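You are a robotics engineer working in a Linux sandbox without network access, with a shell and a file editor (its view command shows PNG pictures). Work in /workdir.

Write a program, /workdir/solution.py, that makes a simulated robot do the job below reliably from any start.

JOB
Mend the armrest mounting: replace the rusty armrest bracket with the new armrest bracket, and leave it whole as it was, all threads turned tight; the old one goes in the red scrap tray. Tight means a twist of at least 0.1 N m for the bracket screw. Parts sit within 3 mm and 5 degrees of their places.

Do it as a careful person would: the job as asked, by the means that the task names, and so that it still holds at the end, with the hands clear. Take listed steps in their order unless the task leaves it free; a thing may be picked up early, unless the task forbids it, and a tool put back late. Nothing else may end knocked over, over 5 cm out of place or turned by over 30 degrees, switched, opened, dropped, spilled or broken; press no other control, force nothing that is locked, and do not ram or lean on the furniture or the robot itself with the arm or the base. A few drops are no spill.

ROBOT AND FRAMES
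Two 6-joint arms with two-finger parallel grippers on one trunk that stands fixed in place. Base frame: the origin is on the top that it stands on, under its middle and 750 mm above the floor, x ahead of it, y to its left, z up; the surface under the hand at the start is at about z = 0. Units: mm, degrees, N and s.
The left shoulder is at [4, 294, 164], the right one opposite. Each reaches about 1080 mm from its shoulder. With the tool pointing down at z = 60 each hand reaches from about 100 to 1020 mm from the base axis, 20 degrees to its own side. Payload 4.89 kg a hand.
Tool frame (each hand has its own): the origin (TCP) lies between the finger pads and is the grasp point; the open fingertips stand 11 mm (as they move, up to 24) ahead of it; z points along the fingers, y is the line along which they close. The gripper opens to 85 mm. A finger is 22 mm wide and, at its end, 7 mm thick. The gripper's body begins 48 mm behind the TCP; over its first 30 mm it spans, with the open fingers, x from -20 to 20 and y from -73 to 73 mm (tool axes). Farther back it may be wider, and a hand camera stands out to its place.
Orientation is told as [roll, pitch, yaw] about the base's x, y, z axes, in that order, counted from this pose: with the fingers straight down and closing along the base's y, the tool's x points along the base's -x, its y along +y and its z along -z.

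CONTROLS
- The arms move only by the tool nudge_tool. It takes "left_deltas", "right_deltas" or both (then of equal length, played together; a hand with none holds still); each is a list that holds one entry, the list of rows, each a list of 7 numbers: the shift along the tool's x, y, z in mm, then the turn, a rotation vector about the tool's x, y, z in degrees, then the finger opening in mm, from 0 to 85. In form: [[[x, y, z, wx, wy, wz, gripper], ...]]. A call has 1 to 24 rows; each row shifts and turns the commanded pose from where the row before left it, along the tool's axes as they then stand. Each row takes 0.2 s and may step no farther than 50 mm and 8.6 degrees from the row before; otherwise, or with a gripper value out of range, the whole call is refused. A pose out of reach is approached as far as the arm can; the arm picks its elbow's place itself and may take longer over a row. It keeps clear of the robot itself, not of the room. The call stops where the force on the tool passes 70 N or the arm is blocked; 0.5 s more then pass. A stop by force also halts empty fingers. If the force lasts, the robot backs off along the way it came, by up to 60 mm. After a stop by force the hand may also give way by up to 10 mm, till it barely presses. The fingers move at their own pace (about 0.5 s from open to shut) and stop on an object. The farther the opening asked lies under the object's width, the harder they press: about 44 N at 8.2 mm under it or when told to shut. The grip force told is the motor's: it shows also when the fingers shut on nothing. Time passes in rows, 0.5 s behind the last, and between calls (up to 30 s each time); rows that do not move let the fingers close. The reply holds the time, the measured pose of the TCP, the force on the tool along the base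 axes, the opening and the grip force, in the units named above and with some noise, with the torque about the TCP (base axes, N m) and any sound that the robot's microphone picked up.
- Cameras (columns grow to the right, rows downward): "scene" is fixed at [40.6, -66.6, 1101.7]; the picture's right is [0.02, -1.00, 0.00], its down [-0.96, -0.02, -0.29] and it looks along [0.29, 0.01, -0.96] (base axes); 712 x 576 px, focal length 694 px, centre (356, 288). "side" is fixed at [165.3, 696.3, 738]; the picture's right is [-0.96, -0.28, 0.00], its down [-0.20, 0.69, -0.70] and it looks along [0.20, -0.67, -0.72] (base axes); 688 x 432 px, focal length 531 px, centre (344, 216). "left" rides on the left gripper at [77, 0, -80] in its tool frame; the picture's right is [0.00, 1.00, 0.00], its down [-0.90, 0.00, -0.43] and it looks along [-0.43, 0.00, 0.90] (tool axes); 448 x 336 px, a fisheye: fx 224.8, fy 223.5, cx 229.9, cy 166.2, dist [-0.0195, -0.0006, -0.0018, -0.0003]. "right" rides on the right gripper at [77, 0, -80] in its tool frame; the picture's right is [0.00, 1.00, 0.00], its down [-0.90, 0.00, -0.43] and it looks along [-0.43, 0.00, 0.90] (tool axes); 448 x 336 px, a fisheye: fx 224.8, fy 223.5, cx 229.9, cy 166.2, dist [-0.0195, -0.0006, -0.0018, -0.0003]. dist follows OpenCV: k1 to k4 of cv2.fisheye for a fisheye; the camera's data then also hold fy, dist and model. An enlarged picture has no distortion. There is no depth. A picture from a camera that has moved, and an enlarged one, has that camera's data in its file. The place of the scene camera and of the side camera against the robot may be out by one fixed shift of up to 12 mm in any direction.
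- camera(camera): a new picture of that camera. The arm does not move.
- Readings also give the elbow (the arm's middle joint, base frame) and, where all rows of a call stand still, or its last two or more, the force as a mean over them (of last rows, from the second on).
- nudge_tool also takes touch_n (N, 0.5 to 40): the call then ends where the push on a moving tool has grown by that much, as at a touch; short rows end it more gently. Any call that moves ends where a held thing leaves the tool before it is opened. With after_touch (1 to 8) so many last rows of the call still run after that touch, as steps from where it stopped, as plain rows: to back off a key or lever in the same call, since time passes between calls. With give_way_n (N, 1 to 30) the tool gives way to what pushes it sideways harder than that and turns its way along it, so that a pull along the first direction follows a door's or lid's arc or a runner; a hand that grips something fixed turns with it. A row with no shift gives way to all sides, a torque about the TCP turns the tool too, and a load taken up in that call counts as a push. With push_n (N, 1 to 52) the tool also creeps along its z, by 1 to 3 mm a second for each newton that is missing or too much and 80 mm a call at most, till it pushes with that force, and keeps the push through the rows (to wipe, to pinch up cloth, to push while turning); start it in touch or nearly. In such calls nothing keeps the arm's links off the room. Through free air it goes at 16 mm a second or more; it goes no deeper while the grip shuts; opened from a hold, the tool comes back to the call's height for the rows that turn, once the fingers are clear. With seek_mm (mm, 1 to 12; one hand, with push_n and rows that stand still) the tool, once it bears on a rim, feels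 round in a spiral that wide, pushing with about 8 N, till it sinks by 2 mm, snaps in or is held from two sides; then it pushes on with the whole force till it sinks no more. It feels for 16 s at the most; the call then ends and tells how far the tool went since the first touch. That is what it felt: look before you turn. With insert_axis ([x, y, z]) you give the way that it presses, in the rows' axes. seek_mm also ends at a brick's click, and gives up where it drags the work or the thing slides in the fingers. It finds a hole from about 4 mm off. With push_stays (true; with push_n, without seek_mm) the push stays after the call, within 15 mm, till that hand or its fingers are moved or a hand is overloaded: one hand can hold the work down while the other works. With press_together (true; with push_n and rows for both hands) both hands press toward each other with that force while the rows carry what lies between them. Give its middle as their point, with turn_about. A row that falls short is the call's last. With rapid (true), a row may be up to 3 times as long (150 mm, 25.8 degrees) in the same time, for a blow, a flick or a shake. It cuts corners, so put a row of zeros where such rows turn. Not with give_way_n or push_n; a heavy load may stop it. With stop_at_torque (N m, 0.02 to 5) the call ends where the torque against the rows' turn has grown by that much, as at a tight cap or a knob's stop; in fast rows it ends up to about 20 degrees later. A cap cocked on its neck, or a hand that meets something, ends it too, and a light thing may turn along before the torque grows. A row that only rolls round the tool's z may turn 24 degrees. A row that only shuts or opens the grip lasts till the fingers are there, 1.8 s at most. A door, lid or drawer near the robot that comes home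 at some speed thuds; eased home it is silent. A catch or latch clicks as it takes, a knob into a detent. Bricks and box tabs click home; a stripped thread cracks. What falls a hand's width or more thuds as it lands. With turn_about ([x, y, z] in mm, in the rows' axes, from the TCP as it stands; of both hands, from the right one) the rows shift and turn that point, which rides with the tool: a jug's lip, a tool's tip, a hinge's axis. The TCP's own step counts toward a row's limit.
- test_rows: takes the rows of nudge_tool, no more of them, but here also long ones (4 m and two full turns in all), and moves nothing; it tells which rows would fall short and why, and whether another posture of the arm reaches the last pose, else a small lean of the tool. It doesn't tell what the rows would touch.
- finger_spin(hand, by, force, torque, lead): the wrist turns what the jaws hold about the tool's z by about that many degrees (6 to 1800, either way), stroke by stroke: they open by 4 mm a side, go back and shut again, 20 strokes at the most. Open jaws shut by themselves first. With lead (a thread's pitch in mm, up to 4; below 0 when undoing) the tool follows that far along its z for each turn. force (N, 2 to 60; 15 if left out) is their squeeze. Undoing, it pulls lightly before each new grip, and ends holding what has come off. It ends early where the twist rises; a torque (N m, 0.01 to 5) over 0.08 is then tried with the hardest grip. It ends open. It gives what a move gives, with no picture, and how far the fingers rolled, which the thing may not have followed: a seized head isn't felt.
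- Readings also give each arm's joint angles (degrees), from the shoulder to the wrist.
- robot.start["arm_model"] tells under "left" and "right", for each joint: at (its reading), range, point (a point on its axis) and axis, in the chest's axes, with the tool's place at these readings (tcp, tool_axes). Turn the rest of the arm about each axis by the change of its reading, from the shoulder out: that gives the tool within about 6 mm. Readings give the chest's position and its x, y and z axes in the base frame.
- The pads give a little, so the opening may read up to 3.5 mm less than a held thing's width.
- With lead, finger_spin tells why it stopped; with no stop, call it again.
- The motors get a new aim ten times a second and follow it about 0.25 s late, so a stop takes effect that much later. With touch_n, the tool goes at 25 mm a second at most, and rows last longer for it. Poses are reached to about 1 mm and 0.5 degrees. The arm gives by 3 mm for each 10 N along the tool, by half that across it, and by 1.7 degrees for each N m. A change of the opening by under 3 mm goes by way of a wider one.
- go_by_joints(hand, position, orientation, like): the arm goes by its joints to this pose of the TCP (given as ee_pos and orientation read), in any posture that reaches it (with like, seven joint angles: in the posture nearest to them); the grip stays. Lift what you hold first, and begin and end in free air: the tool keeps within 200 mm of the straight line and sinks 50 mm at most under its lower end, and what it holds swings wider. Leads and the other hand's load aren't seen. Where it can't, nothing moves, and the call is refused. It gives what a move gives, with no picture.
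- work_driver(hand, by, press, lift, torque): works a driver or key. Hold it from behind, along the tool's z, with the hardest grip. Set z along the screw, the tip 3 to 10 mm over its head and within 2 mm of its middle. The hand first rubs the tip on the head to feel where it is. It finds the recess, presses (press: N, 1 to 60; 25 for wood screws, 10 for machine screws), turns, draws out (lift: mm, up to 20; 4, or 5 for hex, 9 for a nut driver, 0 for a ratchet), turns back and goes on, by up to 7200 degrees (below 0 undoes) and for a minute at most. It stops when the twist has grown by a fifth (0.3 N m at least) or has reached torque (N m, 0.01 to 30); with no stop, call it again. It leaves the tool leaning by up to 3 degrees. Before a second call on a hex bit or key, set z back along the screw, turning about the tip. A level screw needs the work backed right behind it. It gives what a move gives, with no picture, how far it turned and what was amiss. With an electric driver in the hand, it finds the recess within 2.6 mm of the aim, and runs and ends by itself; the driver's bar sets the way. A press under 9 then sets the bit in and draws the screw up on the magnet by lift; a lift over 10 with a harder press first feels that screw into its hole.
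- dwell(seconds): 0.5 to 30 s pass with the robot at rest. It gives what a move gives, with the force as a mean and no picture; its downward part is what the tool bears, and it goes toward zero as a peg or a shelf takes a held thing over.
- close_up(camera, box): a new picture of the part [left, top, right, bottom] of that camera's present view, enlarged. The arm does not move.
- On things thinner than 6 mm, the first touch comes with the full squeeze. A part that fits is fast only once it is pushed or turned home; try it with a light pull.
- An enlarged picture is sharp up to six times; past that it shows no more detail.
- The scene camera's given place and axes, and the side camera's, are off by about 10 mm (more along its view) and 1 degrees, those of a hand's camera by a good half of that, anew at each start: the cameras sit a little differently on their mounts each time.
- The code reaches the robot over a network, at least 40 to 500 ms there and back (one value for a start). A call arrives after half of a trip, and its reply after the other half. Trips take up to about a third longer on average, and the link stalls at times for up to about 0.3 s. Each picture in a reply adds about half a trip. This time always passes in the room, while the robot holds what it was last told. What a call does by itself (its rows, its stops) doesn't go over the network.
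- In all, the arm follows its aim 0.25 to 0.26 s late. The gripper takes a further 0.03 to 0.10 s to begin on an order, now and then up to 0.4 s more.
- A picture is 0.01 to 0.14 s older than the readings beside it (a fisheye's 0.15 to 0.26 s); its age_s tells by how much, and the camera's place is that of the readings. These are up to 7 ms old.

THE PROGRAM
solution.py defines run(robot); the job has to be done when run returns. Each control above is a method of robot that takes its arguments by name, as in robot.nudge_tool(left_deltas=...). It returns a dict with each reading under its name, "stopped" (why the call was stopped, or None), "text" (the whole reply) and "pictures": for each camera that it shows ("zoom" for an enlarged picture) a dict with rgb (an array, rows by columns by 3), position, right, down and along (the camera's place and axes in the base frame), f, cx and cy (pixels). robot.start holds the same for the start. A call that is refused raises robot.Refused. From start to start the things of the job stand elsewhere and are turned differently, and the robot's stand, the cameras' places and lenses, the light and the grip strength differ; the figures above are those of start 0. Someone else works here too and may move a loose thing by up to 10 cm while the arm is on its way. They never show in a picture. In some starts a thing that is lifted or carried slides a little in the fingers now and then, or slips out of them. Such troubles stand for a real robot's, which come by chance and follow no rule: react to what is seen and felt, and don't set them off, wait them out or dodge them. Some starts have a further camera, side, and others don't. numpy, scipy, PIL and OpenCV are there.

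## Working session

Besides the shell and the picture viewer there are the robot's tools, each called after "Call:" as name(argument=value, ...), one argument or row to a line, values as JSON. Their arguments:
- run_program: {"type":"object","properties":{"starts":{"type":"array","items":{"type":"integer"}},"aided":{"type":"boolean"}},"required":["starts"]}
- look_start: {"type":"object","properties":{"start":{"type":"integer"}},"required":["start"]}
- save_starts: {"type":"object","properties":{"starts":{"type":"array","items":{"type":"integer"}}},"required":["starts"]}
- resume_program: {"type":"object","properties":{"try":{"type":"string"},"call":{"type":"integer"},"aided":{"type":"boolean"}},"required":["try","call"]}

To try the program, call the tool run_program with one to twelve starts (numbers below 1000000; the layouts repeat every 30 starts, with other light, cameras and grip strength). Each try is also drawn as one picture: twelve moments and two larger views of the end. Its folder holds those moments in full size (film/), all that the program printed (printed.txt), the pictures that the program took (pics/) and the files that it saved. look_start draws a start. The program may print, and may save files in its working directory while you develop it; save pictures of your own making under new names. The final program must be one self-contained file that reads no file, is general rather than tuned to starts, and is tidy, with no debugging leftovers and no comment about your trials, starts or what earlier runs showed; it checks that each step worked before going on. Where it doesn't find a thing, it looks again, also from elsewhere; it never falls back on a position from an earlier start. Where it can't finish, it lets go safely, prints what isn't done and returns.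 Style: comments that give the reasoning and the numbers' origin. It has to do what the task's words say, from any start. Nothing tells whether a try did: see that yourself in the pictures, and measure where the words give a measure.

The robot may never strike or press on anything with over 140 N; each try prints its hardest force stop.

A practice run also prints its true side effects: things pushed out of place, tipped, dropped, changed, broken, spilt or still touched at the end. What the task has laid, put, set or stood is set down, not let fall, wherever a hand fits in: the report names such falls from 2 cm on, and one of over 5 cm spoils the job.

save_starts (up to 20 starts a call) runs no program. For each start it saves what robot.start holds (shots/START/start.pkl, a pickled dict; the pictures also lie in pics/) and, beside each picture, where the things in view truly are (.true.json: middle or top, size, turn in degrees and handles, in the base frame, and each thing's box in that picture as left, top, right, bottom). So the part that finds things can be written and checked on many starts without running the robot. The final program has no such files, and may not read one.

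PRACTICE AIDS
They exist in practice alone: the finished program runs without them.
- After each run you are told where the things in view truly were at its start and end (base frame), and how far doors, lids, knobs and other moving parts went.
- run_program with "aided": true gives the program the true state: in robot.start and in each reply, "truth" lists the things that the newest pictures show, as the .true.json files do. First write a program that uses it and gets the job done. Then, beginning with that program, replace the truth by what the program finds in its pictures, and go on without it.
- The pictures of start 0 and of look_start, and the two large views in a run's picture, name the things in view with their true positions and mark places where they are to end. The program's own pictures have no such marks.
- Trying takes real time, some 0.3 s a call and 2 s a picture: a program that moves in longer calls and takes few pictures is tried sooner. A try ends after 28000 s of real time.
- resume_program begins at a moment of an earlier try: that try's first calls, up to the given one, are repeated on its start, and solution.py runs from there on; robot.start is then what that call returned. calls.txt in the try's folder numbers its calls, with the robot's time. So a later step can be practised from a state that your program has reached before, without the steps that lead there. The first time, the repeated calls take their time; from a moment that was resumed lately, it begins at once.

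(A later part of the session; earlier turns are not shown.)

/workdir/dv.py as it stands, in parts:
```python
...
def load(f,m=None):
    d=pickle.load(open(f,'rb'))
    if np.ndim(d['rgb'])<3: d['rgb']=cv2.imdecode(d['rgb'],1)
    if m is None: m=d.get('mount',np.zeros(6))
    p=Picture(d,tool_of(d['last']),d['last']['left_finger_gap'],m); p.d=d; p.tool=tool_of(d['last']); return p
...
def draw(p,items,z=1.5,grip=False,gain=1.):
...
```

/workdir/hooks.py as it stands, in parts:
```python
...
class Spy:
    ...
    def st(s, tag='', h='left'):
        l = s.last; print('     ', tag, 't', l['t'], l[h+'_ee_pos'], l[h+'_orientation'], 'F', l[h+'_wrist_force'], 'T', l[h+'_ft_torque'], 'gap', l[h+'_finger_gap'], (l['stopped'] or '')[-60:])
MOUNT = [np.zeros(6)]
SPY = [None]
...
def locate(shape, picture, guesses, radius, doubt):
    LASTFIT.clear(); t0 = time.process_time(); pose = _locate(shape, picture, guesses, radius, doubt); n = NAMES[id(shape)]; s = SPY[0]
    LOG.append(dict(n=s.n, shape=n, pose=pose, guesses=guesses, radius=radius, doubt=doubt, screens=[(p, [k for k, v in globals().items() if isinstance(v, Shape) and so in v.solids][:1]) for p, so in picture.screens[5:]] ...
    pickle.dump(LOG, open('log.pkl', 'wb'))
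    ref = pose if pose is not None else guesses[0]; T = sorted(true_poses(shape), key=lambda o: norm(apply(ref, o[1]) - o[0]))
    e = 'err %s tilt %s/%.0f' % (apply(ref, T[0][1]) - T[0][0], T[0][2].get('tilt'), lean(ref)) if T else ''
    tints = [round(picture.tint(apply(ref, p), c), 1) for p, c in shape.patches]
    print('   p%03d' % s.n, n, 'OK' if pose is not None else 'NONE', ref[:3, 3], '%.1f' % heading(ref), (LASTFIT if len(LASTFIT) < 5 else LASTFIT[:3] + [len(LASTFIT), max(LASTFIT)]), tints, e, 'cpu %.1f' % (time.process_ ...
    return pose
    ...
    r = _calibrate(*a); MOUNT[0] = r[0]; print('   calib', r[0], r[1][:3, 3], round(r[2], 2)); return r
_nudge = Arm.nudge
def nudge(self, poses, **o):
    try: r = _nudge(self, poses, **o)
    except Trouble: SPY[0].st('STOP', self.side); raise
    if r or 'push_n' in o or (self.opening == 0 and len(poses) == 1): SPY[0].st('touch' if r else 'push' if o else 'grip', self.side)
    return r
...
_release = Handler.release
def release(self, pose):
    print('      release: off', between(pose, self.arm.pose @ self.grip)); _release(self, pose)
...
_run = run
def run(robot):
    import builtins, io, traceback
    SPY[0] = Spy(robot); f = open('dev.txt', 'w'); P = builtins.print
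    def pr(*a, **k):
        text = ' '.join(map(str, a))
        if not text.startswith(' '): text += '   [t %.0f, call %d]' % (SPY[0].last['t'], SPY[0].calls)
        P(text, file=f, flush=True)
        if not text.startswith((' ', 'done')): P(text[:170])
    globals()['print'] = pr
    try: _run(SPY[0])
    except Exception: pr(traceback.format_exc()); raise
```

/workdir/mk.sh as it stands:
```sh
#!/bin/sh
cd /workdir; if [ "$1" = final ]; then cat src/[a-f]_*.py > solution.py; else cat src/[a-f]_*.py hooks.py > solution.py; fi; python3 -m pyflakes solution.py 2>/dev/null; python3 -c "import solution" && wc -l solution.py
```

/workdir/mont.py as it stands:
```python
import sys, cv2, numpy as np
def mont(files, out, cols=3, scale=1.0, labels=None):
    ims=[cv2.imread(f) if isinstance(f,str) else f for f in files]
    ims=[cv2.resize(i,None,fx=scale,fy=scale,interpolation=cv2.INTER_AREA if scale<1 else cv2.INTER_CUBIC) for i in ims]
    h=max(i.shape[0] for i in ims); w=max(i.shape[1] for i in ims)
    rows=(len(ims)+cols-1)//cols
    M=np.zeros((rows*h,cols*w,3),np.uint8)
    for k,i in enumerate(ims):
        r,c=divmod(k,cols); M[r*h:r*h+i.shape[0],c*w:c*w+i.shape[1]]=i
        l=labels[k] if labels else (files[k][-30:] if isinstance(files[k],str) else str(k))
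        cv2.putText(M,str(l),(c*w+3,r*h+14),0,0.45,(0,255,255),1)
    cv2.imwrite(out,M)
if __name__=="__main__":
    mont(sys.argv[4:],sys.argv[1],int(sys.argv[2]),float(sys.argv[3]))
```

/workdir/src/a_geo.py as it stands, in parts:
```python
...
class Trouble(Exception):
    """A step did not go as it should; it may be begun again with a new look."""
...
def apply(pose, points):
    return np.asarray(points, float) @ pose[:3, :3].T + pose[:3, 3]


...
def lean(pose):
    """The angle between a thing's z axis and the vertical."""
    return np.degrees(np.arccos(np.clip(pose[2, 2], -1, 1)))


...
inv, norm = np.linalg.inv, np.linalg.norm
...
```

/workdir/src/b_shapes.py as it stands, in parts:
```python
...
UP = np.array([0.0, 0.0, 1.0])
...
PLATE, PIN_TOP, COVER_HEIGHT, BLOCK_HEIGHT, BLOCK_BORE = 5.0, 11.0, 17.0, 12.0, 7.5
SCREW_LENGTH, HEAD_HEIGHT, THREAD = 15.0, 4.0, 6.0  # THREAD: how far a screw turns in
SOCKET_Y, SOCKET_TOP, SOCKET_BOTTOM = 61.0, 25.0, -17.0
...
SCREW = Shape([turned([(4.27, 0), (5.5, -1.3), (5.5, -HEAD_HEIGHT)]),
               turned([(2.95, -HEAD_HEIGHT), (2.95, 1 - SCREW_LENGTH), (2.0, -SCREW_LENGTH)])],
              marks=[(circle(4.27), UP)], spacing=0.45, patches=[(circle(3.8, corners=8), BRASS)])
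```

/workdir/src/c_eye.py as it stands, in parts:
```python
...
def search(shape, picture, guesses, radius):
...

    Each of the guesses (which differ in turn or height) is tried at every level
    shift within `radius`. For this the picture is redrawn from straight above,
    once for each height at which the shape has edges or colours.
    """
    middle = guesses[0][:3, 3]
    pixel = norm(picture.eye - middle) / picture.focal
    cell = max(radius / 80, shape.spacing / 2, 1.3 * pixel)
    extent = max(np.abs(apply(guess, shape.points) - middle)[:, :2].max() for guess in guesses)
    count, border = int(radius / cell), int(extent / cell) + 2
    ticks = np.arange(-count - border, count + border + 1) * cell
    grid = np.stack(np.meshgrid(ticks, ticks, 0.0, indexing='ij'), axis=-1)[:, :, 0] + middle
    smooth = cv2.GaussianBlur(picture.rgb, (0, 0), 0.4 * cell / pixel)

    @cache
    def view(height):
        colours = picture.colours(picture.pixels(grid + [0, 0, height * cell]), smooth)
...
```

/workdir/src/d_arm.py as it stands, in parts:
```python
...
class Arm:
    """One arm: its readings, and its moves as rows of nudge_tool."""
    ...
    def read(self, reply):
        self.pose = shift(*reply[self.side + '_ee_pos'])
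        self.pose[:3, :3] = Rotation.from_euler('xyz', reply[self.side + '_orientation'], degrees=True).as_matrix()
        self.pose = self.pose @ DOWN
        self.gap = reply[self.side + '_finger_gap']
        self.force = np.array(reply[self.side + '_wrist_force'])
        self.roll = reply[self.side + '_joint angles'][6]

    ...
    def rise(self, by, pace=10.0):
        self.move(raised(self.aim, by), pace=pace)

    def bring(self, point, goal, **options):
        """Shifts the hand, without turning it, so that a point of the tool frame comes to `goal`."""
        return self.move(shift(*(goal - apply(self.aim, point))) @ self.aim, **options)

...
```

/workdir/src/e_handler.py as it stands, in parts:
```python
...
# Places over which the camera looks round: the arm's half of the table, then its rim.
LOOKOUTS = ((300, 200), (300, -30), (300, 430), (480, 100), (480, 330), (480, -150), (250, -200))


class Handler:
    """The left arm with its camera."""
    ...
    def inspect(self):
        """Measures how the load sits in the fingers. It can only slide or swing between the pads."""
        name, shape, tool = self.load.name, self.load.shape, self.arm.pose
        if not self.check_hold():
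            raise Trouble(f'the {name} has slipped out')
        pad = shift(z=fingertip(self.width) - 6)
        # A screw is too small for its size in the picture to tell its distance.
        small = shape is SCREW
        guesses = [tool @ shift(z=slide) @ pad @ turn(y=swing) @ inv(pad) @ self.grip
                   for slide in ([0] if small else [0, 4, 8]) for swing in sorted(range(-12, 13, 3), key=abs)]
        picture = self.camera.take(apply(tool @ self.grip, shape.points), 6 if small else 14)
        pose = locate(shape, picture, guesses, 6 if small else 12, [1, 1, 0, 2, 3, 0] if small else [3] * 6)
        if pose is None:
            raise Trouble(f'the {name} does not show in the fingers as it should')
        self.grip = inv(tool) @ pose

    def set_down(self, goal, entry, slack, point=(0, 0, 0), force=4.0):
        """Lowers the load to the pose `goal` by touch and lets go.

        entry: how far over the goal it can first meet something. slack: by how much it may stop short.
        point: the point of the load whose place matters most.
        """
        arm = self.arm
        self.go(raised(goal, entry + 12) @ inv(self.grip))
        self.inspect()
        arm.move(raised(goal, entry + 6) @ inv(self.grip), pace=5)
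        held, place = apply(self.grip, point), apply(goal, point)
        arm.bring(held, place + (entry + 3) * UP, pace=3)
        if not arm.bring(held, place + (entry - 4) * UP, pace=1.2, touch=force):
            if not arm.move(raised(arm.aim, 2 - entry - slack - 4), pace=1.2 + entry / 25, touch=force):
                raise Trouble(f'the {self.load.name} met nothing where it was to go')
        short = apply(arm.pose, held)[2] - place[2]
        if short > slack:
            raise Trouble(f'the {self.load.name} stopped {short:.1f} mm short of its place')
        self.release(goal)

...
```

View /workdir/v/a.png

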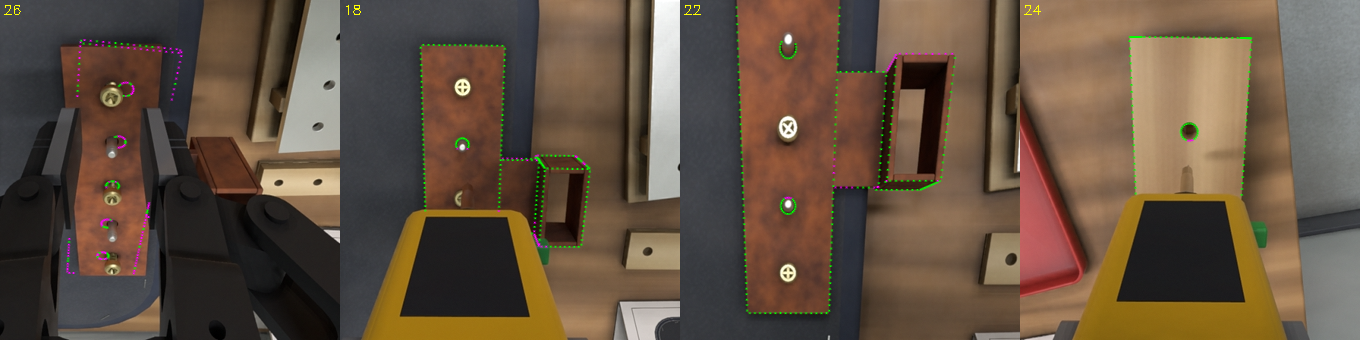

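Call:
run_program(
  starts=[4,7,0,2],
  aided=true,
)

```text
start 4: the program crashed; ended at 393 s after 251 calls; force stops 0; side effects: ts bracket l is still touched; picture: runs/026_start4/film.png
truly, at the start (base frame, mm): armrest bracket middle [323.0, 178.0, 37.0], turned -82.0 degrees; armrest bracket middle [405.0, -330.0, 79.0], turned 90.0 degrees; screw cover middle [405.0, 5.0, 84.0], turned -90.0 degrees; screw cover middle [405.0, -305.0, 84.0], turned -90.0 degrees; rusty armrest bracket middle [405.0, 30.0, 79.0], turned -90.0 degrees; scrap top [349.0, 358.0, 4.0], turned -85.0 degrees; seat leaflet middle [606.0, 354.0, 133.0], turned -89.0 degrees; cross screwdriver middle [422.0, 529.0, 101.0], turned -11.0 degrees; typist seat middle [405.0, -150.0, 43.0], turned -90.0 degrees; electric cross screwdriver middle [340.0, 546.0, 159.0], turned -11.0 degrees; screw block middle [465.0, 190.0, 6.0], turned -90.0 degrees; way bar (green end pushed in: it drives in; red: o middle [341.0, 550.0, 108.0], slid to -5.0 (shut -5.0, open 5.0); tool block middle [382.0, 537.0, 35.0], turned -11.0 degrees; red scrap tray middle [349.0, 358.0, 13.0], turned -85.0 degrees; electric cross screwdriver shaft middle [340.0, 545.0, 55.0], turned to 0.0 degrees (shut 0.0, open 360.0)
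truly, at the end (base frame, mm): armrest bracket middle [406.0, 79.0, 127.0], turned -90.0 degrees; armrest bracket middle [405.0, -330.0, 79.0], turned 90.0 degrees; bracket screw middle [465.0, 157.0, 12.0], turned -138.0 degrees; screw cover middle [444.0, -106.0, 79.0], turned -90.0 degrees; screw cover middle [405.0, -305.0, 84.0], turned -90.0 degrees; rusty armrest bracket middle [348.0, 350.0, 21.0], turned -85.0 degrees; scrap top [349.0, 358.0, 4.0], turned -85.0 degrees; screw block middle [465.0, 190.0, 6.0], turned -90.0 degrees; bracket rest middle [323.0, 178.0, 14.0], turned -82.0 degrees; typist seat middle [405.0, -150.0, 43.0], turned -90.0 degrees; red scrap tray middle [349.0, 358.0, 13.0], turned -85.0 degrees; seat leaflet middle [606.0, 354.0, 133.0], turned -89.0 degrees; cross screwdriver middle [422.0, 529.0, 101.0], turned -11.0 degrees; electric cross screwdriver middle [342.0, 546.0, 159.0], turned -11.0 degrees; tool block middle [382.0, 537.0, 35.0], turned -11.0 degrees; way bar (green end pushed in: it drives in; red: o middle [342.0, 550.0, 108.0], slid to -5.0 (shut -5.0, open 5.0)
truly, parts that move: way bar (green end pushed in: it drives in; red: o slides from -5 (shut) to 5 (open) mm: -5 at the start, -5 to -5 on the way, -5 at the end; electric cross screwdriver shaft turns from 0 (shut) to 360 (open) degrees: 0 at the start, -0.2 to 14944 on the way, 14943.9 at the end
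trouble: the electric driver stopped 54.0 mm short of its place   [t 196, call 110]
trouble: the electric driver stopped 53.8 mm short of its place   [t 209, call 120]
trouble: the screw stopped 7.5 mm short of its place   [t 285, call 170]
Traceback (most recent call last):
  File "solution.py", line 1232, in run
    try: _run(SPY[0])
         ~~~~^^^^^^^^
  File "solution.py", line 1143, in run
    job.per
Traceback (most recent call last):
  File "solution.py", line 1232, in run
    try: _run(SPY[0])
         ~~~~^^^^^^^^
  File "solution.py", line 1143, in run
    job.persist(action, *arguments)
    ~~~~~~~~~~~^^^^^^^^^^^^^^^^^^^^
  File "solution.py", line 838, in persist
    return action(*arguments)
  File "solution.py", line 999, in fit_new
    mount = self.find(self.mount, self.beside(np.eye(4), (0, 50, 45)))
  File "solution.py", line 743, in find
    pose = self.measure(thing, guess)
  File "solution.py", line 732, in measure
    return locate(thing.shape, picture, [guess @ turn(z=yaw) for yaw in (0, -2, 2, -4, 4, -6, 6)], radius,
  File "solution.py", line 1196, in locate
    LASTFIT.clear(); t0 = time.process_time(); pose = _locate(shape, picture, guesses, radius, doubt); n = NAMES[id(shape)]; s = SPY[0]
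                                                      ~~~~~~~^^^^^^^^^^^^^^^^^^^^^^^^^^^^^^^^^^^^^^^^
  File "solution.py", line 465, in locate
    for guess in [hit for hit, _ in search(shape, picture, guesses, radius)] + guesses:
                                    ~~~~~~^^^^^^^^^^^^^^^^^^^^^^^^^^^^^^^^^
  File "solution.py", line 451, in search
    score *= 0.1 + 0.9 * mean(apply(guess, points), [colour] * len(points), [1] * len(points))
                         ~~~~^^^^^^^^^^^^^^^^^^^^^^^^^^^^^^^^^^^^^^^^^^^^^^^^^^^^^^^^^^^^^^^^^
  File "solution.py", line 438, in mean
    total += weight * evidence(height, kind)[i:i + len(total), j:j + len(total)]
ValueError: operands could not be broadcast together with shapes (33,33) (0,33) (33,33)

start 7: the program crashed; ended at 342 s after 231 calls; force stops 0; side effects: ts bracket l is still touched; picture: runs/026_start7/film.png
truly, at the start (base frame, mm): armrest bracket middle [271.0, 208.0, 37.0], turned -105.0 degrees; armrest bracket middle [405.0, -330.0, 79.0], turned 90.0 degrees; screw cover middle [405.0, 5.0, 84.0], turned -90.0 degrees; screw cover middle [405.0, -305.0, 84.0], turned -90.0 degrees; rusty armrest bracket middle [405.0, 30.0, 79.0], turned -90.0 degrees; scrap top [345.0, 410.0, 4.0], turned -90.0 degrees; seat leaflet middle [602.0, 339.0, 133.0], turned -89.0 degrees; cross screwdriver middle [427.0, 553.0, 101.0], turned 3.0 degrees; typist seat middle [405.0, -150.0, 43.0], turned -90.0 degrees; electric cross screwdriver middle [343.0, 551.0, 159.0], turned 3.0 degrees; way bar (green end pushed in: it drives in; red: o middle [343.0, 555.0, 108.0], slid to -5.0 (shut -5.0, open 5.0); screw block middle [465.0, 190.0, 6.0], turned -90.0 degrees; tool block middle [386.0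, 551.0, 35.0], turned 3.0 degrees; electric cross screwdriver shaft middle [343.0, 550.0, 55.0], turned to 0.0 degrees (shut 0.0, open 360.0); red scrap tray middle [345.0, 410.0, 13.0], turned -90.0 degrees
truly, at the end (base frame, mm): armrest bracket middle [404.0, 80.0, 123.0], turned -90.0 degrees; armrest bracket middle [405.0, -330.0, 79.0], turned 90.0 degrees; screw cover middle [446.0, -104.0, 79.0], turned -90.0 degrees; screw cover middle [405.0, -305.0, 84.0], turned -90.0 degrees; rusty armrest bracket middle [345.0, 401.0, 21.0], turned -91.0 degrees; scrap top [345.0, 410.0, 4.0], turned -90.0 degrees; screw block middle [465.0, 190.0, 6.0], turned -90.0 degrees; bracket rest middle [271.0, 208.0, 14.0], turned -105.0 degrees; typist seat middle [405.0, -150.0, 43.0], turned -90.0 degrees; seat leaflet middle [602.0, 339.0, 133.0], turned -89.0 degrees; red scrap tray middle [345.0, 410.0, 13.0], turned -90.0 degrees; electric cross screwdriver middle [344.0, 549.0, 159.0], turned 2.0 degrees; cross screwdriver middle [427.0, 553.0, 101.0], turned 2.0 degrees; way bar (green end pushed in: it drives in; red: o middle [344.0, 554.0, 109.0], slid to -5.0 (shut -5.0, open 5.0); electric cross screwdriver shaft middle [343.0, 549.0, 55.0], turned to 15111.9 degrees (shut 0.0, open 360.0); tool block middle [386.0, 552.0, 35.0], turned 2.0 degrees
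truly, parts that move: way bar (green end pushed in: it drives in; red: o slides from -5 (shut) to 5 (open) mm: -5 at the start, -5 to -5 on the way, -5 at the end; electric cross screwdriver shaft turns from 0 (shut) to 360 (open) degrees: 0 at the start, -0.3 to 15112 on the way, 15111.9 at the end
trouble: the screw stopped 7.9 mm short of its place   [t 215, call 129]
Traceback (most recent call last):
  File "solution.py", line 1232, in run
    try: _run(SPY[0])
         ~~~~^^^^^^^^
  File "solution.py", line 1143, in run
    job.per
Traceback (most recent call last):
  File "solution.py", line 1232, in run
    try: _run(SPY[0])
         ~~~~^^^^^^^^
  File "solution.py", line 1143, in run
    job.persist(action, *arguments)
    ~~~~~~~~~~~^^^^^^^^^^^^^^^^^^^^
  File "solution.py", line 838, in persist
    return action(*arguments)
  File "solution.py", line 999, in fit_new
    mount = self.find(self.mount, self.beside(np.eye(4), (0, 50, 45)))
  File "solution.py", line 743, in find
    pose = self.measure(thing, guess)
  File "solution.py", line 732, in measure
    return locate(thing.shape, picture, [guess @ turn(z=yaw) for yaw in (0, -2, 2, -4, 4, -6, 6)], radius,
  File "solution.py", line 1196, in locate
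    LASTFIT.clear(); t0 = time.process_time(); pose = _locate(shape, picture, guesses, radius, doubt); n = NAMES[id(shape)]; s = SPY[0]
                                                      ~~~~~~~^^^^^^^^^^^^^^^^^^^^^^^^^^^^^^^^^^^^^^^^
  File "solution.py", line 465, in locate
    for guess in [hit for hit, _ in search(shape, picture, guesses, radius)] + guesses:
                                    ~~~~~~^^^^^^^^^^^^^^^^^^^^^^^^^^^^^^^^^
  File "solution.py", line 451, in search
    score *= 0.1 + 0.9 * mean(apply(guess, points), [colour] * len(points), [1] * len(points))
                         ~~~~^^^^^^^^^^^^^^^^^^^^^^^^^^^^^^^^^^^^^^^^^^^^^^^^^^^^^^^^^^^^^^^^^
  File "solution.py", line 438, in mean
    total += weight * evidence(height, kind)[i:i + len(total), j:j + len(total)]
ValueError: operands could not be broadcast together with shapes (33,33) (0,33) (33,33)

start 0: the program crashed; ended at 332 s after 223 calls; force stops 0; side effects: ts bracket l is still touched; picture: runs/026_start0/film.png
truly, at the start (base frame, mm): armrest bracket middle [304.0, 89.0, 37.0], turned -105.0 degrees; armrest bracket middle [405.0, -430.0, 79.0], turned 90.0 degrees; screw cover middle [405.0, -95.0, 84.0], turned -90.0 degrees; screw cover middle [405.0, -405.0, 84.0], turned -90.0 degrees; rusty armrest bracket middle [405.0, -70.0, 79.0], turned -90.0 degrees; scrap top [243.0, 256.0, 4.0], turned -90.0 degrees; typist seat middle [405.0, -250.0, 43.0], turned -90.0 degrees; seat leaflet middle [628.0, 211.0, 133.0], turned -91.0 degrees; screw block middle [465.0, 90.0, 6.0], turned -90.0 degrees; bracket rest middle [304.0, 89.0, 14.0], turned -105.0 degrees; electric cross screwdriver middle [263.0, 429.0, 159.0], turned 15.0 degrees; cross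 screwdriver middle [344.0, 450.0, 101.0], turned 15.0 degrees; red scrap tray middle [243.0, 256.0, 13.0], turned -90.0 degrees
truly, at the end (base frame, mm): armrest bracket middle [405.0, -20.0, 126.0], turned -90.0 degrees; armrest bracket middle [405.0, -430.0, 79.0], turned 90.0 degrees; screw cover middle [445.0, -205.0, 79.0], turned -90.0 degrees; screw cover middle [405.0, -405.0, 84.0], turned -90.0 degrees; rusty armrest bracket middle [243.0, 246.0, 21.0], turned -90.0 degrees; scrap top [243.0, 256.0, 4.0], turned -90.0 degrees; screw block middle [464.0, 90.0, 6.0], turned -90.0 degrees; bracket rest middle [304.0, 89.0, 14.0], turned -105.0 degrees; typist seat middle [405.0, -250.0, 43.0], turned -90.0 degrees; seat leaflet middle [628.0, 211.0, 133.0], turned -91.0 degrees; red scrap tray middle [243.0, 256.0, 13.0], turned -90.0 degrees; electric cross screwdriver middle [263.0, 425.0, 159.0], turned 15.0 degrees; cross screwdriver middle [344.0, 449.0, 101.0], turned 15.0 degrees; way bar (green end pushed in: it drives in; red: o middle [262.0, 431.0, 109.0], slid to -5.0 (shut -5.0, open 5.0); electric cross screwdriver shaft middle [262.0, 427.0, 55.0], turned to 14927.2 degrees (shut 0.0, open 360.0); tool block middle [304.0, 439.0, 35.0], turned 15.0 degrees
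truly, parts that move: way bar (green end pushed in: it drives in; red: o slides from -5 (shut) to 5 (open) mm: -5 at the start, -5 to -5 on the way, -5 at the end; electric cross screwdriver shaft turns from 0 (shut) to 360 (open) degrees: 0 at the start, 0 to 14927.2 on the way, 14927.2 at the end
Traceback (most recent call last):
  File "solution.py", line 1232, in run
    try: _run(SPY[0])
         ~~~~^^^^^^^^
  File "solution.py", line 1143, in run
    job.per
Traceback (most recent call last):
  File "solution.py", line 1232, in run
    try: _run(SPY[0])
         ~~~~^^^^^^^^
  File "solution.py", line 1143, in run
    job.persist(action, *arguments)
    ~~~~~~~~~~~^^^^^^^^^^^^^^^^^^^^
  File "solution.py", line 838, in persist
    return action(*arguments)
  File "solution.py", line 999, in fit_new
    mount = self.find(self.mount, self.beside(np.eye(4), (0, 50, 45)))
  File "solution.py", line 743, in find
    pose = self.measure(thing, guess)
  File "solution.py", line 732, in measure
    return locate(thing.shape, picture, [guess @ turn(z=yaw) for yaw in (0, -2, 2, -4, 4, -6, 6)], radius,
  File "solution.py", line 1196, in locate
    LASTFIT.clear(); t0 = time.process_time(); pose = _locate(shape, picture, guesses, radius, doubt); n = NAMES[id(shape)]; s = SPY[0]
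                                                      ~~~~~~~^^^^^^^^^^^^^^^^^^^^^^^^^^^^^^^^^^^^^^^^
  File "solution.py", line 465, in locate
    for guess in [hit for hit, _ in search(shape, picture, guesses, radius)] + guesses:
                                    ~~~~~~^^^^^^^^^^^^^^^^^^^^^^^^^^^^^^^^^
  File "solution.py", line 451, in search
    score *= 0.1 + 0.9 * mean(apply(guess, points), [colour] * len(points), [1] * len(points))
                         ~~~~^^^^^^^^^^^^^^^^^^^^^^^^^^^^^^^^^^^^^^^^^^^^^^^^^^^^^^^^^^^^^^^^^
  File "solution.py", line 438, in mean
    total += weight * evidence(height, kind)[i:i + len(total), j:j + len(total)]
ValueError: operands could not be broadcast together with shapes (33,33) (0,33) (33,33)

start 2: the program crashed; ended at 419 s after 263 calls; force stops 0; side effects: ts bracket l is still touched; picture: runs/026_start2/film.png
truly, at the start (base frame, mm): armrest bracket middle [219.0, 197.0, 37.0], turned -54.0 degrees; armrest bracket middle [405.0, -330.0, 79.0], turned 90.0 degrees; screw cover middle [405.0, 5.0, 84.0], turned -90.0 degrees; screw cover middle [405.0, -305.0, 84.0], turned -90.0 degrees; rusty armrest bracket middle [405.0, 30.0, 79.0], turned -90.0 degrees; scrap top [353.0, 395.0, 4.0], turned -92.0 degrees; seat leaflet middle [622.0, 325.0, 133.0], turned -91.0 degrees; typist seat middle [405.0, -150.0, 43.0], turned -90.0 degrees; cross screwdriver middle [361.0, 528.0, 101.0], turned -7.0 degrees; screw block middle [465.0, 190.0, 6.0], turned -90.0 degrees; electric cross screwdriver middle [278.0, 539.0, 159.0], turned -7.0 degrees; red scrap tray middle [353.0, 395.0, 13.0], turned -92.0 degrees
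truly, at the end (base frame, mm): armrest bracket middle [407.0, 80.0, 123.0], turned -90.0 degrees; armrest bracket middle [405.0, -330.0, 79.0], turned 90.0 degrees; screw cover middle [446.0, -105.0, 79.0], turned -90.0 degrees; screw cover middle [405.0, -305.0, 84.0], turned -90.0 degrees; rusty armrest bracket middle [353.0, 385.0, 21.0], turned -91.0 degrees; scrap top [353.0, 395.0, 4.0], turned -92.0 degrees; screw block middle [464.0, 191.0, 6.0], turned -90.0 degrees; bracket rest middle [219.0, 197.0, 14.0], turned -54.0 degrees; typist seat middle [405.0, -150.0, 43.0], turned -90.0 degrees; seat leaflet middle [622.0, 325.0, 133.0], turned -91.0 degrees; red scrap tray middle [353.0, 395.0, 13.0], turned -92.0 degrees; cross screwdriver middle [360.0, 529.0, 101.0], turned -6.0 degrees; tool block middle [319.0, 532.0, 35.0], turned -6.0 degrees; electric cross screwdriver middle [278.0, 539.0, 159.0], turned -6.0 degrees; way bar (green end pushed in: it drives in; red: o middle [278.0, 543.0, 108.0], slid to -5.0 (shut -5.0, open 5.0)
truly, parts that move: way bar (green end pushed in: it drives in; red: o slides from -5 (shut) to 5 (open) mm: -5 at the start, -5 to -5 on the way, -5 at the end; electric cross screwdriver shaft turns from 0 (shut) to 360 (open) degrees: 0 at the start, 0 to 15395.2 on the way, 15395.2 at the end
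trouble: the screw stopped 6.2 mm short of its place   [t 231, call 129]
trouble: the screw stopped 6.2 mm short of its place   [t 243, call 137]
trouble: the screw stopped 6.0 mm short of its place   [t 254, call 145]
trouble: the screw stopped 6.2 mm short of its place   [t 266, call 153]
trouble: the screw stopped 6.6 mm short of its place   [t 336, call 203]
Traceback (most recent call last):
  File "solution.py", line 1232, in run
    try: _run(SPY[0])
         ~~~~^^^^^^^^
  File "solution.py", line 1143, in run
    job.per
Traceback (most recent call last):
  File "solution.py", line 1232, in run
    try: _run(SPY[0])
         ~~~~^^^^^^^^
  File "solution.py", line 1143, in run
    job.persist(action, *arguments)
    ~~~~~~~~~~~^^^^^^^^^^^^^^^^^^^^
  File "solution.py", line 838, in persist
    return action(*arguments)
  File "solution.py", line 999, in fit_new
    mount = self.find(self.mount, self.beside(np.eye(4), (0, 50, 45)))
  File "solution.py", line 743, in find
    pose = self.measure(thing, guess)
  File "solution.py", line 732, in measure
    return locate(thing.shape, picture, [guess @ turn(z=yaw) for yaw in (0, -2, 2, -4, 4, -6, 6)], radius,
  File "solution.py", line 1196, in locate
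    LASTFIT.clear(); t0 = time.process_time(); pose = _locate(shape, picture, guesses, radius, doubt); n = NAMES[id(shape)]; s = SPY[0]
                                                      ~~~~~~~^^^^^^^^^^^^^^^^^^^^^^^^^^^^^^^^^^^^^^^^
  File "solution.py", line 465, in locate
    for guess in [hit for hit, _ in search(shape, picture, guesses, radius)] + guesses:
                                    ~~~~~~^^^^^^^^^^^^^^^^^^^^^^^^^^^^^^^^^
  File "solution.py", line 451, in search
    score *= 0.1 + 0.9 * mean(apply(guess, points), [colour] * len(points), [1] * len(points))
                         ~~~~^^^^^^^^^^^^^^^^^^^^^^^^^^^^^^^^^^^^^^^^^^^^^^^^^^^^^^^^^^^^^^^^^
  File "solution.py", line 438, in mean
    total += weight * evidence(height, kind)[i:i + len(total), j:j + len(total)]
ValueError: operands could not be broadcast together with shapes (33,33) (0,33) (33,33)
```

```bash
cd /workdir; python3 - <<'E'
def sub(f,a,b):
    s=open(f).read(); assert s.count(a)==1,(f,a,s.count(a)); open(f,'w').write(s.replace(a,b))
sub('hooks.py',"except Exception: pr(traceback.format_exc()); raise","except Exception: pr(' ' + traceback.format_exc()); pr('CRASH', traceback.format_exc().split('\\n')[-2])")
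sub('hooks.py',"(l['stopped'] or '')[-60:])","(l['stopped'] or '')[-40:] if tag not in ('touch',) else '')")
sub('hooks.py',", 'cpu %.1f' % (time.process_time() - t0))",")")
sub('hooks.py',"self.opening == 0 and len(poses) == 1)","self.opening == 0 and len(poses) == 1 and g0 - self.gap > 3)")
sub('hooks.py',"    try: r = _nudge(self, poses, **o)","    g0 = self.gap\n    try: r = _nudge(self, poses, **o)")
sub('src/c_eye.py',"    extent = max(np.abs(apply(guess, shape.points) - middle)[:, :2].max() for guess in guesses)",
"    outline = np.vstack([shape.points] + [points for points, _ in shape.patches])\n    extent = max(np.abs(apply(guess, outline) - middle)[:, :2].max() for guess in guesses)")
E
f(){ sed -e 's/ose now lies.*//' -e 's/ cpu .*//' -e 's/  */ /g' | cut -c1-150; }; sed -n '/the screws undone/,/screw 3 taken/p' runs/026_start2/dev.txt | f | head -48; echo; grep -B4 "driver stopped" runs/026_start4/dev.txt | f;  grep -B4 "the screws undone" runs/026_start4/dev.txt | f
```

```text
done: the screws undone [t 203, call 112]
 p026 RUSTY OK [405.8 4.7 75. ] 0.1 [0.94] [1.0, 1.0] err [ 0.8 -0.3 0. ] tilt 0/0
 p027 SCREW OK [342.5 4.8 82. ] -0.0 [0.78, 0.75, 0.71, 0.77] [1.0] err [ 3.5 -0.2 -3.5] tilt 0/0
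 grip t 216.5 [339.7, 4.8, 102.8] [-0.2, -0.1, 0.2] F [0.2, 2.1, -0.3] T [0.03, 0.01, 0.0] gap 10.7 
 p028 BLOCK OK [465.6 189.9 11.8] -89.9 [0.96] [1.0] err [ 0.6 -0.1 -0.2] tilt 0/0
 p029 SCREW OK [466.8 223.2 38.3] -0.0 [0.97] [1.0] err [ 2.1 0.2 -1.2] tilt 1/2
 touch t 230.7 [464.4, 225.2, 43.4] [-0.3, 1.6, 0.2] F [-0.3, 1.3, 0.1] T [0.01, 0.0, 0.02] gap 10.5 
trouble: the screw stopped 6.2 mm short of its place [t 231, call 129]
 p030 BLOCK OK [465.8 189.9 11.8] -89.9 [0.99] [1.0] err [ 0.7 -0.1 -0.2] tilt 0/0
 p031 SCREW OK [468.6 223.2 38.1] -0.0 [0.96] [1.0] err [ 2.6 -0.8 -1.4] tilt 3/0
 touch t 242.8 [463.7, 223.7, 43.4] [-0.5, 1.8, 0.2] F [-0.7, -0.3, 1.3] T [0.01, 0.01, -0.01] gap 10.5 
trouble: the screw stopped 6.2 mm short of its place [t 243, call 137]
 p032 BLOCK OK [466. 189.8 11.8] -89.9 [0.97] [1.0] err [ 0.9 -0.2 -0.2] tilt 0/0
 p033 SCREW OK [466.5 221.6 41.9] 0.1 [0.94] [1.0] err [ 2.5 -0.4 -1.6] tilt 3/0
 grip t 252.0 [465.2, 223.4, 47.8] [-0.4, 2.0, 0.3] F [0.2, -0.6, -0.8] T [-0.02, 0.03, -0.03] gap 10.5 
 touch t 254.0 [464.4, 224.4, 43.3] [-0.4, 2.0, 0.3] F [0.1, 0.2, 0.0] T [0.0, -0.01, 0.0] gap 10.5 
trouble: the screw stopped 6.0 mm short of its place [t 254, call 145]
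 p034 BLOCK OK [465.8 189.8 11.8] -89.9 [0.93] [1.0] err [ 0.7 -0.2 -0.2] tilt 0/0
 p035 SCREW OK [462.9 224.1 38.1] 0.2 [0.98] [1.0] err [ 2.8 0. -1.4] tilt 3/0
 touch t 266.1 [464.0, 223.6, 43.5] [0.0, 1.5, -0.1] F [-0.1, 0.2, 0.0] T [0.01, -0.01, -0.02] gap 10.5 
trouble: the screw stopped 6.2 mm short of its place [t 266, call 153]
 p036 BLOCK OK [465.8 189.7 11.8] -89.9 [0.96] [1.0] err [ 0.8 -0.3 -0.2] tilt 0/0
 p037 SCREW OK [465. 227. 39.3] -0.2 [0.95] [1.0] err [ 3.1 -0.2 -2.2] tilt 3/1
 touch t 279.8 [465.2, 223.0, 36.8] [1.4, 1.9, 0.1] F [0.2, -0.4, 0.2] T [0.03, 0.02, 0.02] gap 10.5 
 release: off [ 0.6 -0.1 -0.5 0.2 -0.1 -0.2]
 p038 SCREW OK [464.7 222.8 18.8] -0.0 [0.96] [1.0] err [ 0.7 -0.2 -0.7] tilt 0/0
done: screw 1 taken out [t 283, call 165]
 p039 RUSTY OK [405.8 4.9 75. ] 0.1 [0.92] [1.0, 1.0] err [ 0.7 -0.1 0. ] tilt 0/0
 p040 SCREW OK [407.6 4.6 82. ] -0.0 [0.88] [1.0] err [ 2.6 -0.4 -3.5] tilt 0/0
 grip t 293.0 [405.8, 5.0, 102.1] [-0.1, 0.0, 0.1] F [-0.9, -0.6, 0.5] T [0.01, 0.0, -0.01] gap 10.7 
 p041 BLOCK OK [465.2 189.4 11.8] -89.2 [0.88] [1.0] err [ 1.2 -0.6 -0.2] tilt 0/0
 p042 SCREW OK [463.4 190.7 39.6] -0.1 [0.96] [1.0] err [ 1.8 -0.3 0.1] tilt 0/3
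 touch t 308.6 [468.5, 189.9, 36.6] [-0.3, 2.4, 0.1] F [-0.5, 0.1, 0.3] T [0.01, 0.01, 0.0] gap 10.7 
 release: off [ 2.6 0.2 0.2 0.2 -0.3 0. ]
 p043 SCREW OK [466.9 189.5 18.8] -0.0 [0.96] [1.0] err [ 0.9 -0.5 -0.7] tilt 0/0
done: screw 2 taken out [t 311, call 186]
 p044 RUSTY OK [405.9 5.2 75. ] 0.1 [0.95] [1.0, 1.0] err [0.8 0.2 0. ] tilt 0/0
 p045 SCREW OK [474.1 5.1 82. ] -0.0 [0.83, 0.76, 0.67, 0.71] [1.0] err [ 3.1 0.1 -3.5] tilt 0/0
 grip t 321.8 [472.2, 5.5, 103.5] [-0.2, 0.2, 0.2] F [-0.1, -0.5, 0.8] T [0.0, -0.02, -0.02] gap 10.4 
 p046 BLOCK OK [465.9 190.3 11.8] -88.9 [0.86, 0.46, 0.44, 10, 0.86] [1.0] err [ 0.9 0.3 -0.2] tilt 0/0
 p047 SCREW OK [467.6 154.9 37. ] -0.3 [0.98] [1.0] err [ 3. -0. -1.5] tilt 0/3
 grip t 333.1 [465.3, 157.6, 53.0] [-0.6, 3.2, 0.4] F [-0.1, -0.9, 1.1] T [0.01, 0.01, 0.03] gap 10.4 
 touch t 336.3 [466.0, 157.3, 44.4] [-0.6, 3.2, 0.3] F [0.3, 0.0, 0.4] T [0.02, 0.02, 0.0] gap 10.4 
trouble: the screw stopped 6.6 mm short of its place [t 336, call 203]
 p048 BLOCK OK [465.9 190.5 11.8] -88.8 [0.87, 0.48, 0.43, 10, 0.87] [1.0] err [ 0.9 0.5 -0.2] tilt 0/0
 p049 SCREW OK [463.3 155.5 37.9] -0.3 [0.97] [1.0] err [ 2.3 -0.5 -1.6] tilt 3/0
 touch t 350.0 [466.1, 156.2, 37.0] [-0.9, 3.1, 0.4] F [-0.2, 1.1, 1.0] T [-0.02, 0.0, 0.01] gap 10.4 
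 release: off [-0.1 -1. -0.8 -0.1 -0. 0.2]

 p024 STAND OK [341.2 544.2 70. ] -11.2 [0.97] [1.0] err [ 0.4 -0.9 0. ] tilt 0/0
 p025 DRIVER OK [338.9 543.1 295.6] -11.1 [0.95] [1.0] err [ 0.9 -1. -0.4] tilt None/0
 grip t 191.3 [342.0, 545.3, 283.3] [-0.5, 0.5, -10.8] F [-0.1, -0.3, -3.0] T [-0.02, 0.0, -0.02] gap 41.9 
 touch t 195.7 [344.0, 547.0, 265.9] [-0.5, 0.5, -10.8] F [0.0, 0.2, -2.9] T [-0.03, 0.02, 0.01] gap 41.9 
trouble: the electric driver stopped 54.0 mm short of its place [t 196, call 110]
 p026 STAND OK [341.4 544.3 70. ] -11.2 [0.93] [1.0] err [ 0.6 -0.8 0. ] tilt 0/0
 p027 DRIVER OK [342.6 543.8 301.6] -11.0 [0.97] [1.0] err [ 1.5 -0.6 -0.4] tilt None/0
 touch t 209.2 [341.2, 544.6, 265.4] [-0.2, 0.3, -10.8] F [0.6, 0.0, -2.9] T [0.05, -0.08, 0.04] gap 41.9 
trouble: the electric driver stopped 53.8 mm short of its place [t 209, call 120]
 p028 STAND OK [341.5 544.4 70. ] -11.2 [0.86, 0.63, 0.31, 10, 0.86] [1.0] err [ 0.7 -0.8 0. ] tilt 0/0
 p029 DRIVER OK [342.3 543.9 302.5] -10.8 [0.94] [1.0] err [ 1.9 -0.3 0.5] tilt None/0
 touch t 225.9 [343.5, 545.7, 211.7] [-0.4, 0.8, -11.2] F [-0.2, -0.6, -2.7] T [-0.08, 0.01, 0.01] gap 41.9 
 release: off [ 1.1 1.1 -0. -0.2 0.4 -0.1]
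done: the screws undone [t 229, call 132]
```

```bash
cd /workdir; cat > t11.py <<'E'
from dv import *
import re
ims=[];rows=[]
for run in sorted(glob.glob('runs/026_*')):
    LOG=pickle.load(open(run+'/log.pkl','rb'))
    for l in LOG:
        if l['shape']=='BLOCK' and l['pose'] is not None and l['n']>12:
            p=load(f"{run}/p{l['n']:03d}.pkl"); t=[t for t in p.d['truth'] if t['name']=='screw block'][0]
            common=l['pose'][:2,3]-t['centre'][:2]
        if l['shape']=='SCREW' and len(l['guesses'])>1:
            p=load(f"{run}/p{l['n']:03d}.pkl"); T=l['pose']
            ts=[t for t in p.d['truth'] if t['name']=='bracket screw']
            t=min(ts,key=lambda t:norm(np.array(t['centre'])-T[:3,3]))
            g=inv(p.tool)@T; c=apply(inv(p.tool),t['centre']); m=apply(g,[0,0,-7.5])
            print(run[-6:],l['n'],'fit mid',m,'true mid',c,'swing %.1f'%np.degrees(np.arctan2(g[0,2],-g[2,2])),'tool tilt %.1f'%(180-lean(p.tool)),'true tilt',t.get('tilt'),'common',common)
            if len(ims)<4 and l['n']%3==0: ims.append(draw(p,[(SCREW,T)],340/p.rgb.shape[0]))
print(t)
mont(ims,'v/a.png',4,1,['']*4)
E
python3 t11.py
```

```text
start0 29 fit mid [-1.09 -0.38 25.58] true mid [ 0.84  0.44 25.1 ] swing 3.3 tool tilt 0.3 true tilt 1 common [ 0.91 -0.27]
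start0 34 fit mid [-0.2  -0.34 25.5 ] true mid [ 0.86 -0.11 25.5 ] swing 0.7 tool tilt 0.2 true tilt 1 common [ 1.3  -0.78]
start0 39 fit mid [-0.36 -0.51 25.3 ] true mid [ 0.81  0.15 25.6 ] swing 1.4 tool tilt 0.2 true tilt 0 common [ 1.12 -0.7 ]
start2 29 fit mid [-1.4   0.06 25.3 ] true mid [ 0.68 -0.16 24.1 ] swing 1.7 tool tilt 0.2 true tilt 1 common [ 0.63 -0.11]
start2 31 fit mid [-1.76 -0.71 25.36] true mid [ 0.86  0.05 24.04] swing 1.9 tool tilt 2.0 true tilt 3 common [ 0.78 -0.11]
start2 33 fit mid [-1.93 -0.16 25.42] true mid [ 0.66  0.27 23.94] swing 1.9 tool tilt 2.0 true tilt 3 common [ 0.97 -0.23]
start2 35 fit mid [-1.43  0.17 25.44] true mid [ 1.44  0.14 24.16] swing 1.6 tool tilt 1.8 true tilt 3 common [ 0.77 -0.17]
start2 37 fit mid [-2.06 -0.03 25.42] true mid [ 1.07  0.14 23.34] swing 2.0 tool tilt 1.8 true tilt 3 common [ 0.84 -0.29]
start2 42 fit mid [-0.45 -0.09 24.6 ] true mid [ 1.34  0.19 24.7 ] swing 2.7 tool tilt 0.2 true tilt 0 common [ 1.24 -0.56]
start2 47 fit mid [-1.25 -0.04 26.  ] true mid [ 1.76 -0.02 24.5 ] swing 3.2 tool tilt 0.2 true tilt 0 common [0.91 0.27]
start2 49 fit mid [-1.8  -0.3  25.97] true mid [ 0.59  0.17 24.47] swing 3.1 tool tilt 3.3 true tilt 3 common [0.93 0.5 ]
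start4 33 fit mid [-1.24 -0.8  25.66] true mid [ 0.57 -0.5  24.9 ] swing 5.5 tool tilt 0.3 true tilt 3 common [ 0.61 -0.82]
start4 38 fit mid [-0.91 -1.25 24.68] true mid [ 0.36 -0.2  24.2 ] swing 2.2 tool tilt 0.1 true tilt 2 common [ 0.17 -1.12]
start4 40 fit mid [-0.78 -1.08 24.69] true mid [ 0.16 -0.63 23.91] swing 1.8 tool tilt 2.8 true tilt 1 common [ 0.08 -1.15]
start4 45 fit mid [-0.2  -1.12 25.8 ] true mid [ 0.84  0.35 25.7 ] swing 1.1 tool tilt 0.1 true tilt 0 common [ 0.28 -0.53]
start7 29 fit mid [-0.85  0.52 25.36] true mid [ 0.39  0.67 24.69] swing 2.3 tool tilt 0.4 true tilt 2 common [-0.44 -0.05]
start7 31 fit mid [-1.19  0.65 25.34] true mid [-0.03  0.54 24.52] swing 1.5 tool tilt 2.5 true tilt 3 common [0.92 0.08]
start7 36 fit mid [-0.17  0.42 25.29] true mid [ 0.57  0.15 25.3 ] swing 4.0 tool tilt 0.3 true tilt 0 common [0.34 0.61]
start7 41 fit mid [ 0.24  0.74 26.11] true mid [ 0.94  0.52 25.69] swing 1.3 tool tilt 0.5 true tilt 2 common [0.35 0.12]
{'name': 'bracket screw', 'centre': [465.0, 156.0, 31.0], 'size': [11.0, 11.0, 15.0], 'yaw': -112.0, 'tilt': 2, 'foot_top_z': [23.0, 38.0]}
```

View /workdir/v/a.png

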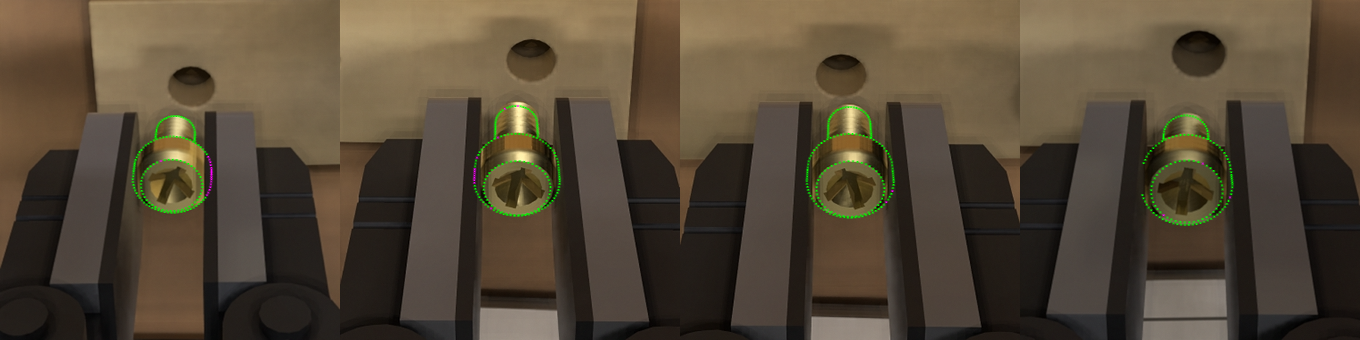

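```bash
cd /workdir; python3 - <<'E'
def sub(f,a,b):
    s=open(f).read(); assert s.count(a)==1,(f,a,s.count(a)); open(f,'w').write(s.replace(a,b))
sub('src/b_shapes.py',"(2.95, 1 - SCREW_LENGTH), (2.0, -SCREW_LENGTH)","(2.95, 1.6 - SCREW_LENGTH), (1.6, -SCREW_LENGTH)")
sub('src/b_shapes.py',"15.0, 4.0, 6.0 ","15.0, 4.0, 6.5 ")
sub('src/e_handler.py','''        self.grip = inv(tool) @ pose

''','''        # For the same reason its tip is seen to about 1.5 mm only, no better than the grip tells it.
        if not small or norm(apply(pose - tool @ self.grip, [0, 0, -SCREW_LENGTH])) > 2:
            self.grip = inv(tool) @ pose

''')
s=open('src/e_handler.py').read()
a=s.index("        held, place = apply(self.grip, point)"); b=s.index("    def release")
s=s[:a]+'''        held, place, short = apply(self.grip, point), apply(goal, point), entry
        for aside in FEELERS:
            arm.bring(held, place + aside + (short + 3) * UP, pace=3)
            short = self.lower(held, place + aside, short, slack, force)
            if short < slack:
                return self.release(goal)
            arm.rise(2.5, pace=3)
        raise Trouble(f'the {self.load.name} stopped {short:.1f} mm short of its place')

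    def lower(self, held, place, entry, slack, force):
        """Lowers a point of the tool frame toward a place till it touches; tells how far over it that is.

        The hand strays in a long move, so it goes in short ones till the load is well past `entry`.
        """
        height = entry + 3
        while height > -slack:
            fall = 7 if height > entry - 15 else 20
            height -= fall
            if self.arm.bring(held, place + height * UP, pace=fall / 5.9, touch=force):
                return apply(self.arm.pose, held)[2] - place[2]
        raise Trouble(f'the {self.load.name} met nothing where it was to go')

'''+s[b:]
s=s.replace('''(480, -150), (250, -200))
''','''(480, -150), (250, -200))
# Where a load feels for its seat, round the place that was seen. The holes leave about 1.2 mm of play.
FEELERS = 1.5 * np.array([(0, 0, 0), (1, 0, 0), (-1, 0, 0), (0, 1, 0), (0, -1, 0), (2, 0, 0), (-2, 0, 0)])
''')
open('src/e_handler.py','w').write(s)
sub('hooks.py',"    g0 = self.gap\n    try: r = _nudge(self, poses, **o)\n    except Trouble: SPY[0].st('STOP', self.side); raise\n",
"""    g0 = self.gap; a0 = self.aim; p0 = self.pose
    try: r = _nudge(self, poses, **o)
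    except Trouble: SPY[0].st('STOP', self.side); raise
    MOVES.append((self.side, a0, p0, poses[-1], self.pose, len(poses), o, r, SPY[0].last['t'], self.force))
""")
sub('hooks.py',"_nudge = Arm.nudge\n","_nudge = Arm.nudge; MOVES = []\n")
sub('hooks.py',"    try: _run(SPY[0])\n","    try: _run(SPY[0]); pickle.dump(MOVES, open('moves.pkl', 'wb'))\n")
E
./mk.sh; python3 - <<'E'
import os; os.chdir('/workdir')
import sys; sys.path.insert(0,'/workdir')
from dv import *
for run in sorted(glob.glob('runs/026_*')):
    out=[]
    for l in pickle.load(open(run+'/log.pkl','rb')):
        if l['shape']=='SCREW' and len(l['guesses'])>1:
            p=load(f"{run}/p{l['n']:03d}.pkl"); T=locate(SCREW,p,l['guesses'],6,l['doubt']); g=inv(p.tool)@T
            out.append('%.1f/%.1f'%(np.degrees(np.arctan2(g[0,2],-g[2,2])),apply(g,[0,0,-15])[0]))
    print(out)
E
```

```text
1252 solution.py
['1.9/-1.1', '2.0/-0.7', '2.5/-0.8']
['1.6/-1.6', '1.5/-1.8', '1.5/-2.0', '0.9/-1.5', '1.3/-2.1', '2.3/-0.7', '4.1/-1.9', '3.7/-2.4']
['5.6/-2.0', '2.6/-1.3', '2.7/-1.3', '1.9/-0.6']
['1.8/-1.0', '1.8/-1.5', '2.6/-0.3', '3.7/-0.6']
```

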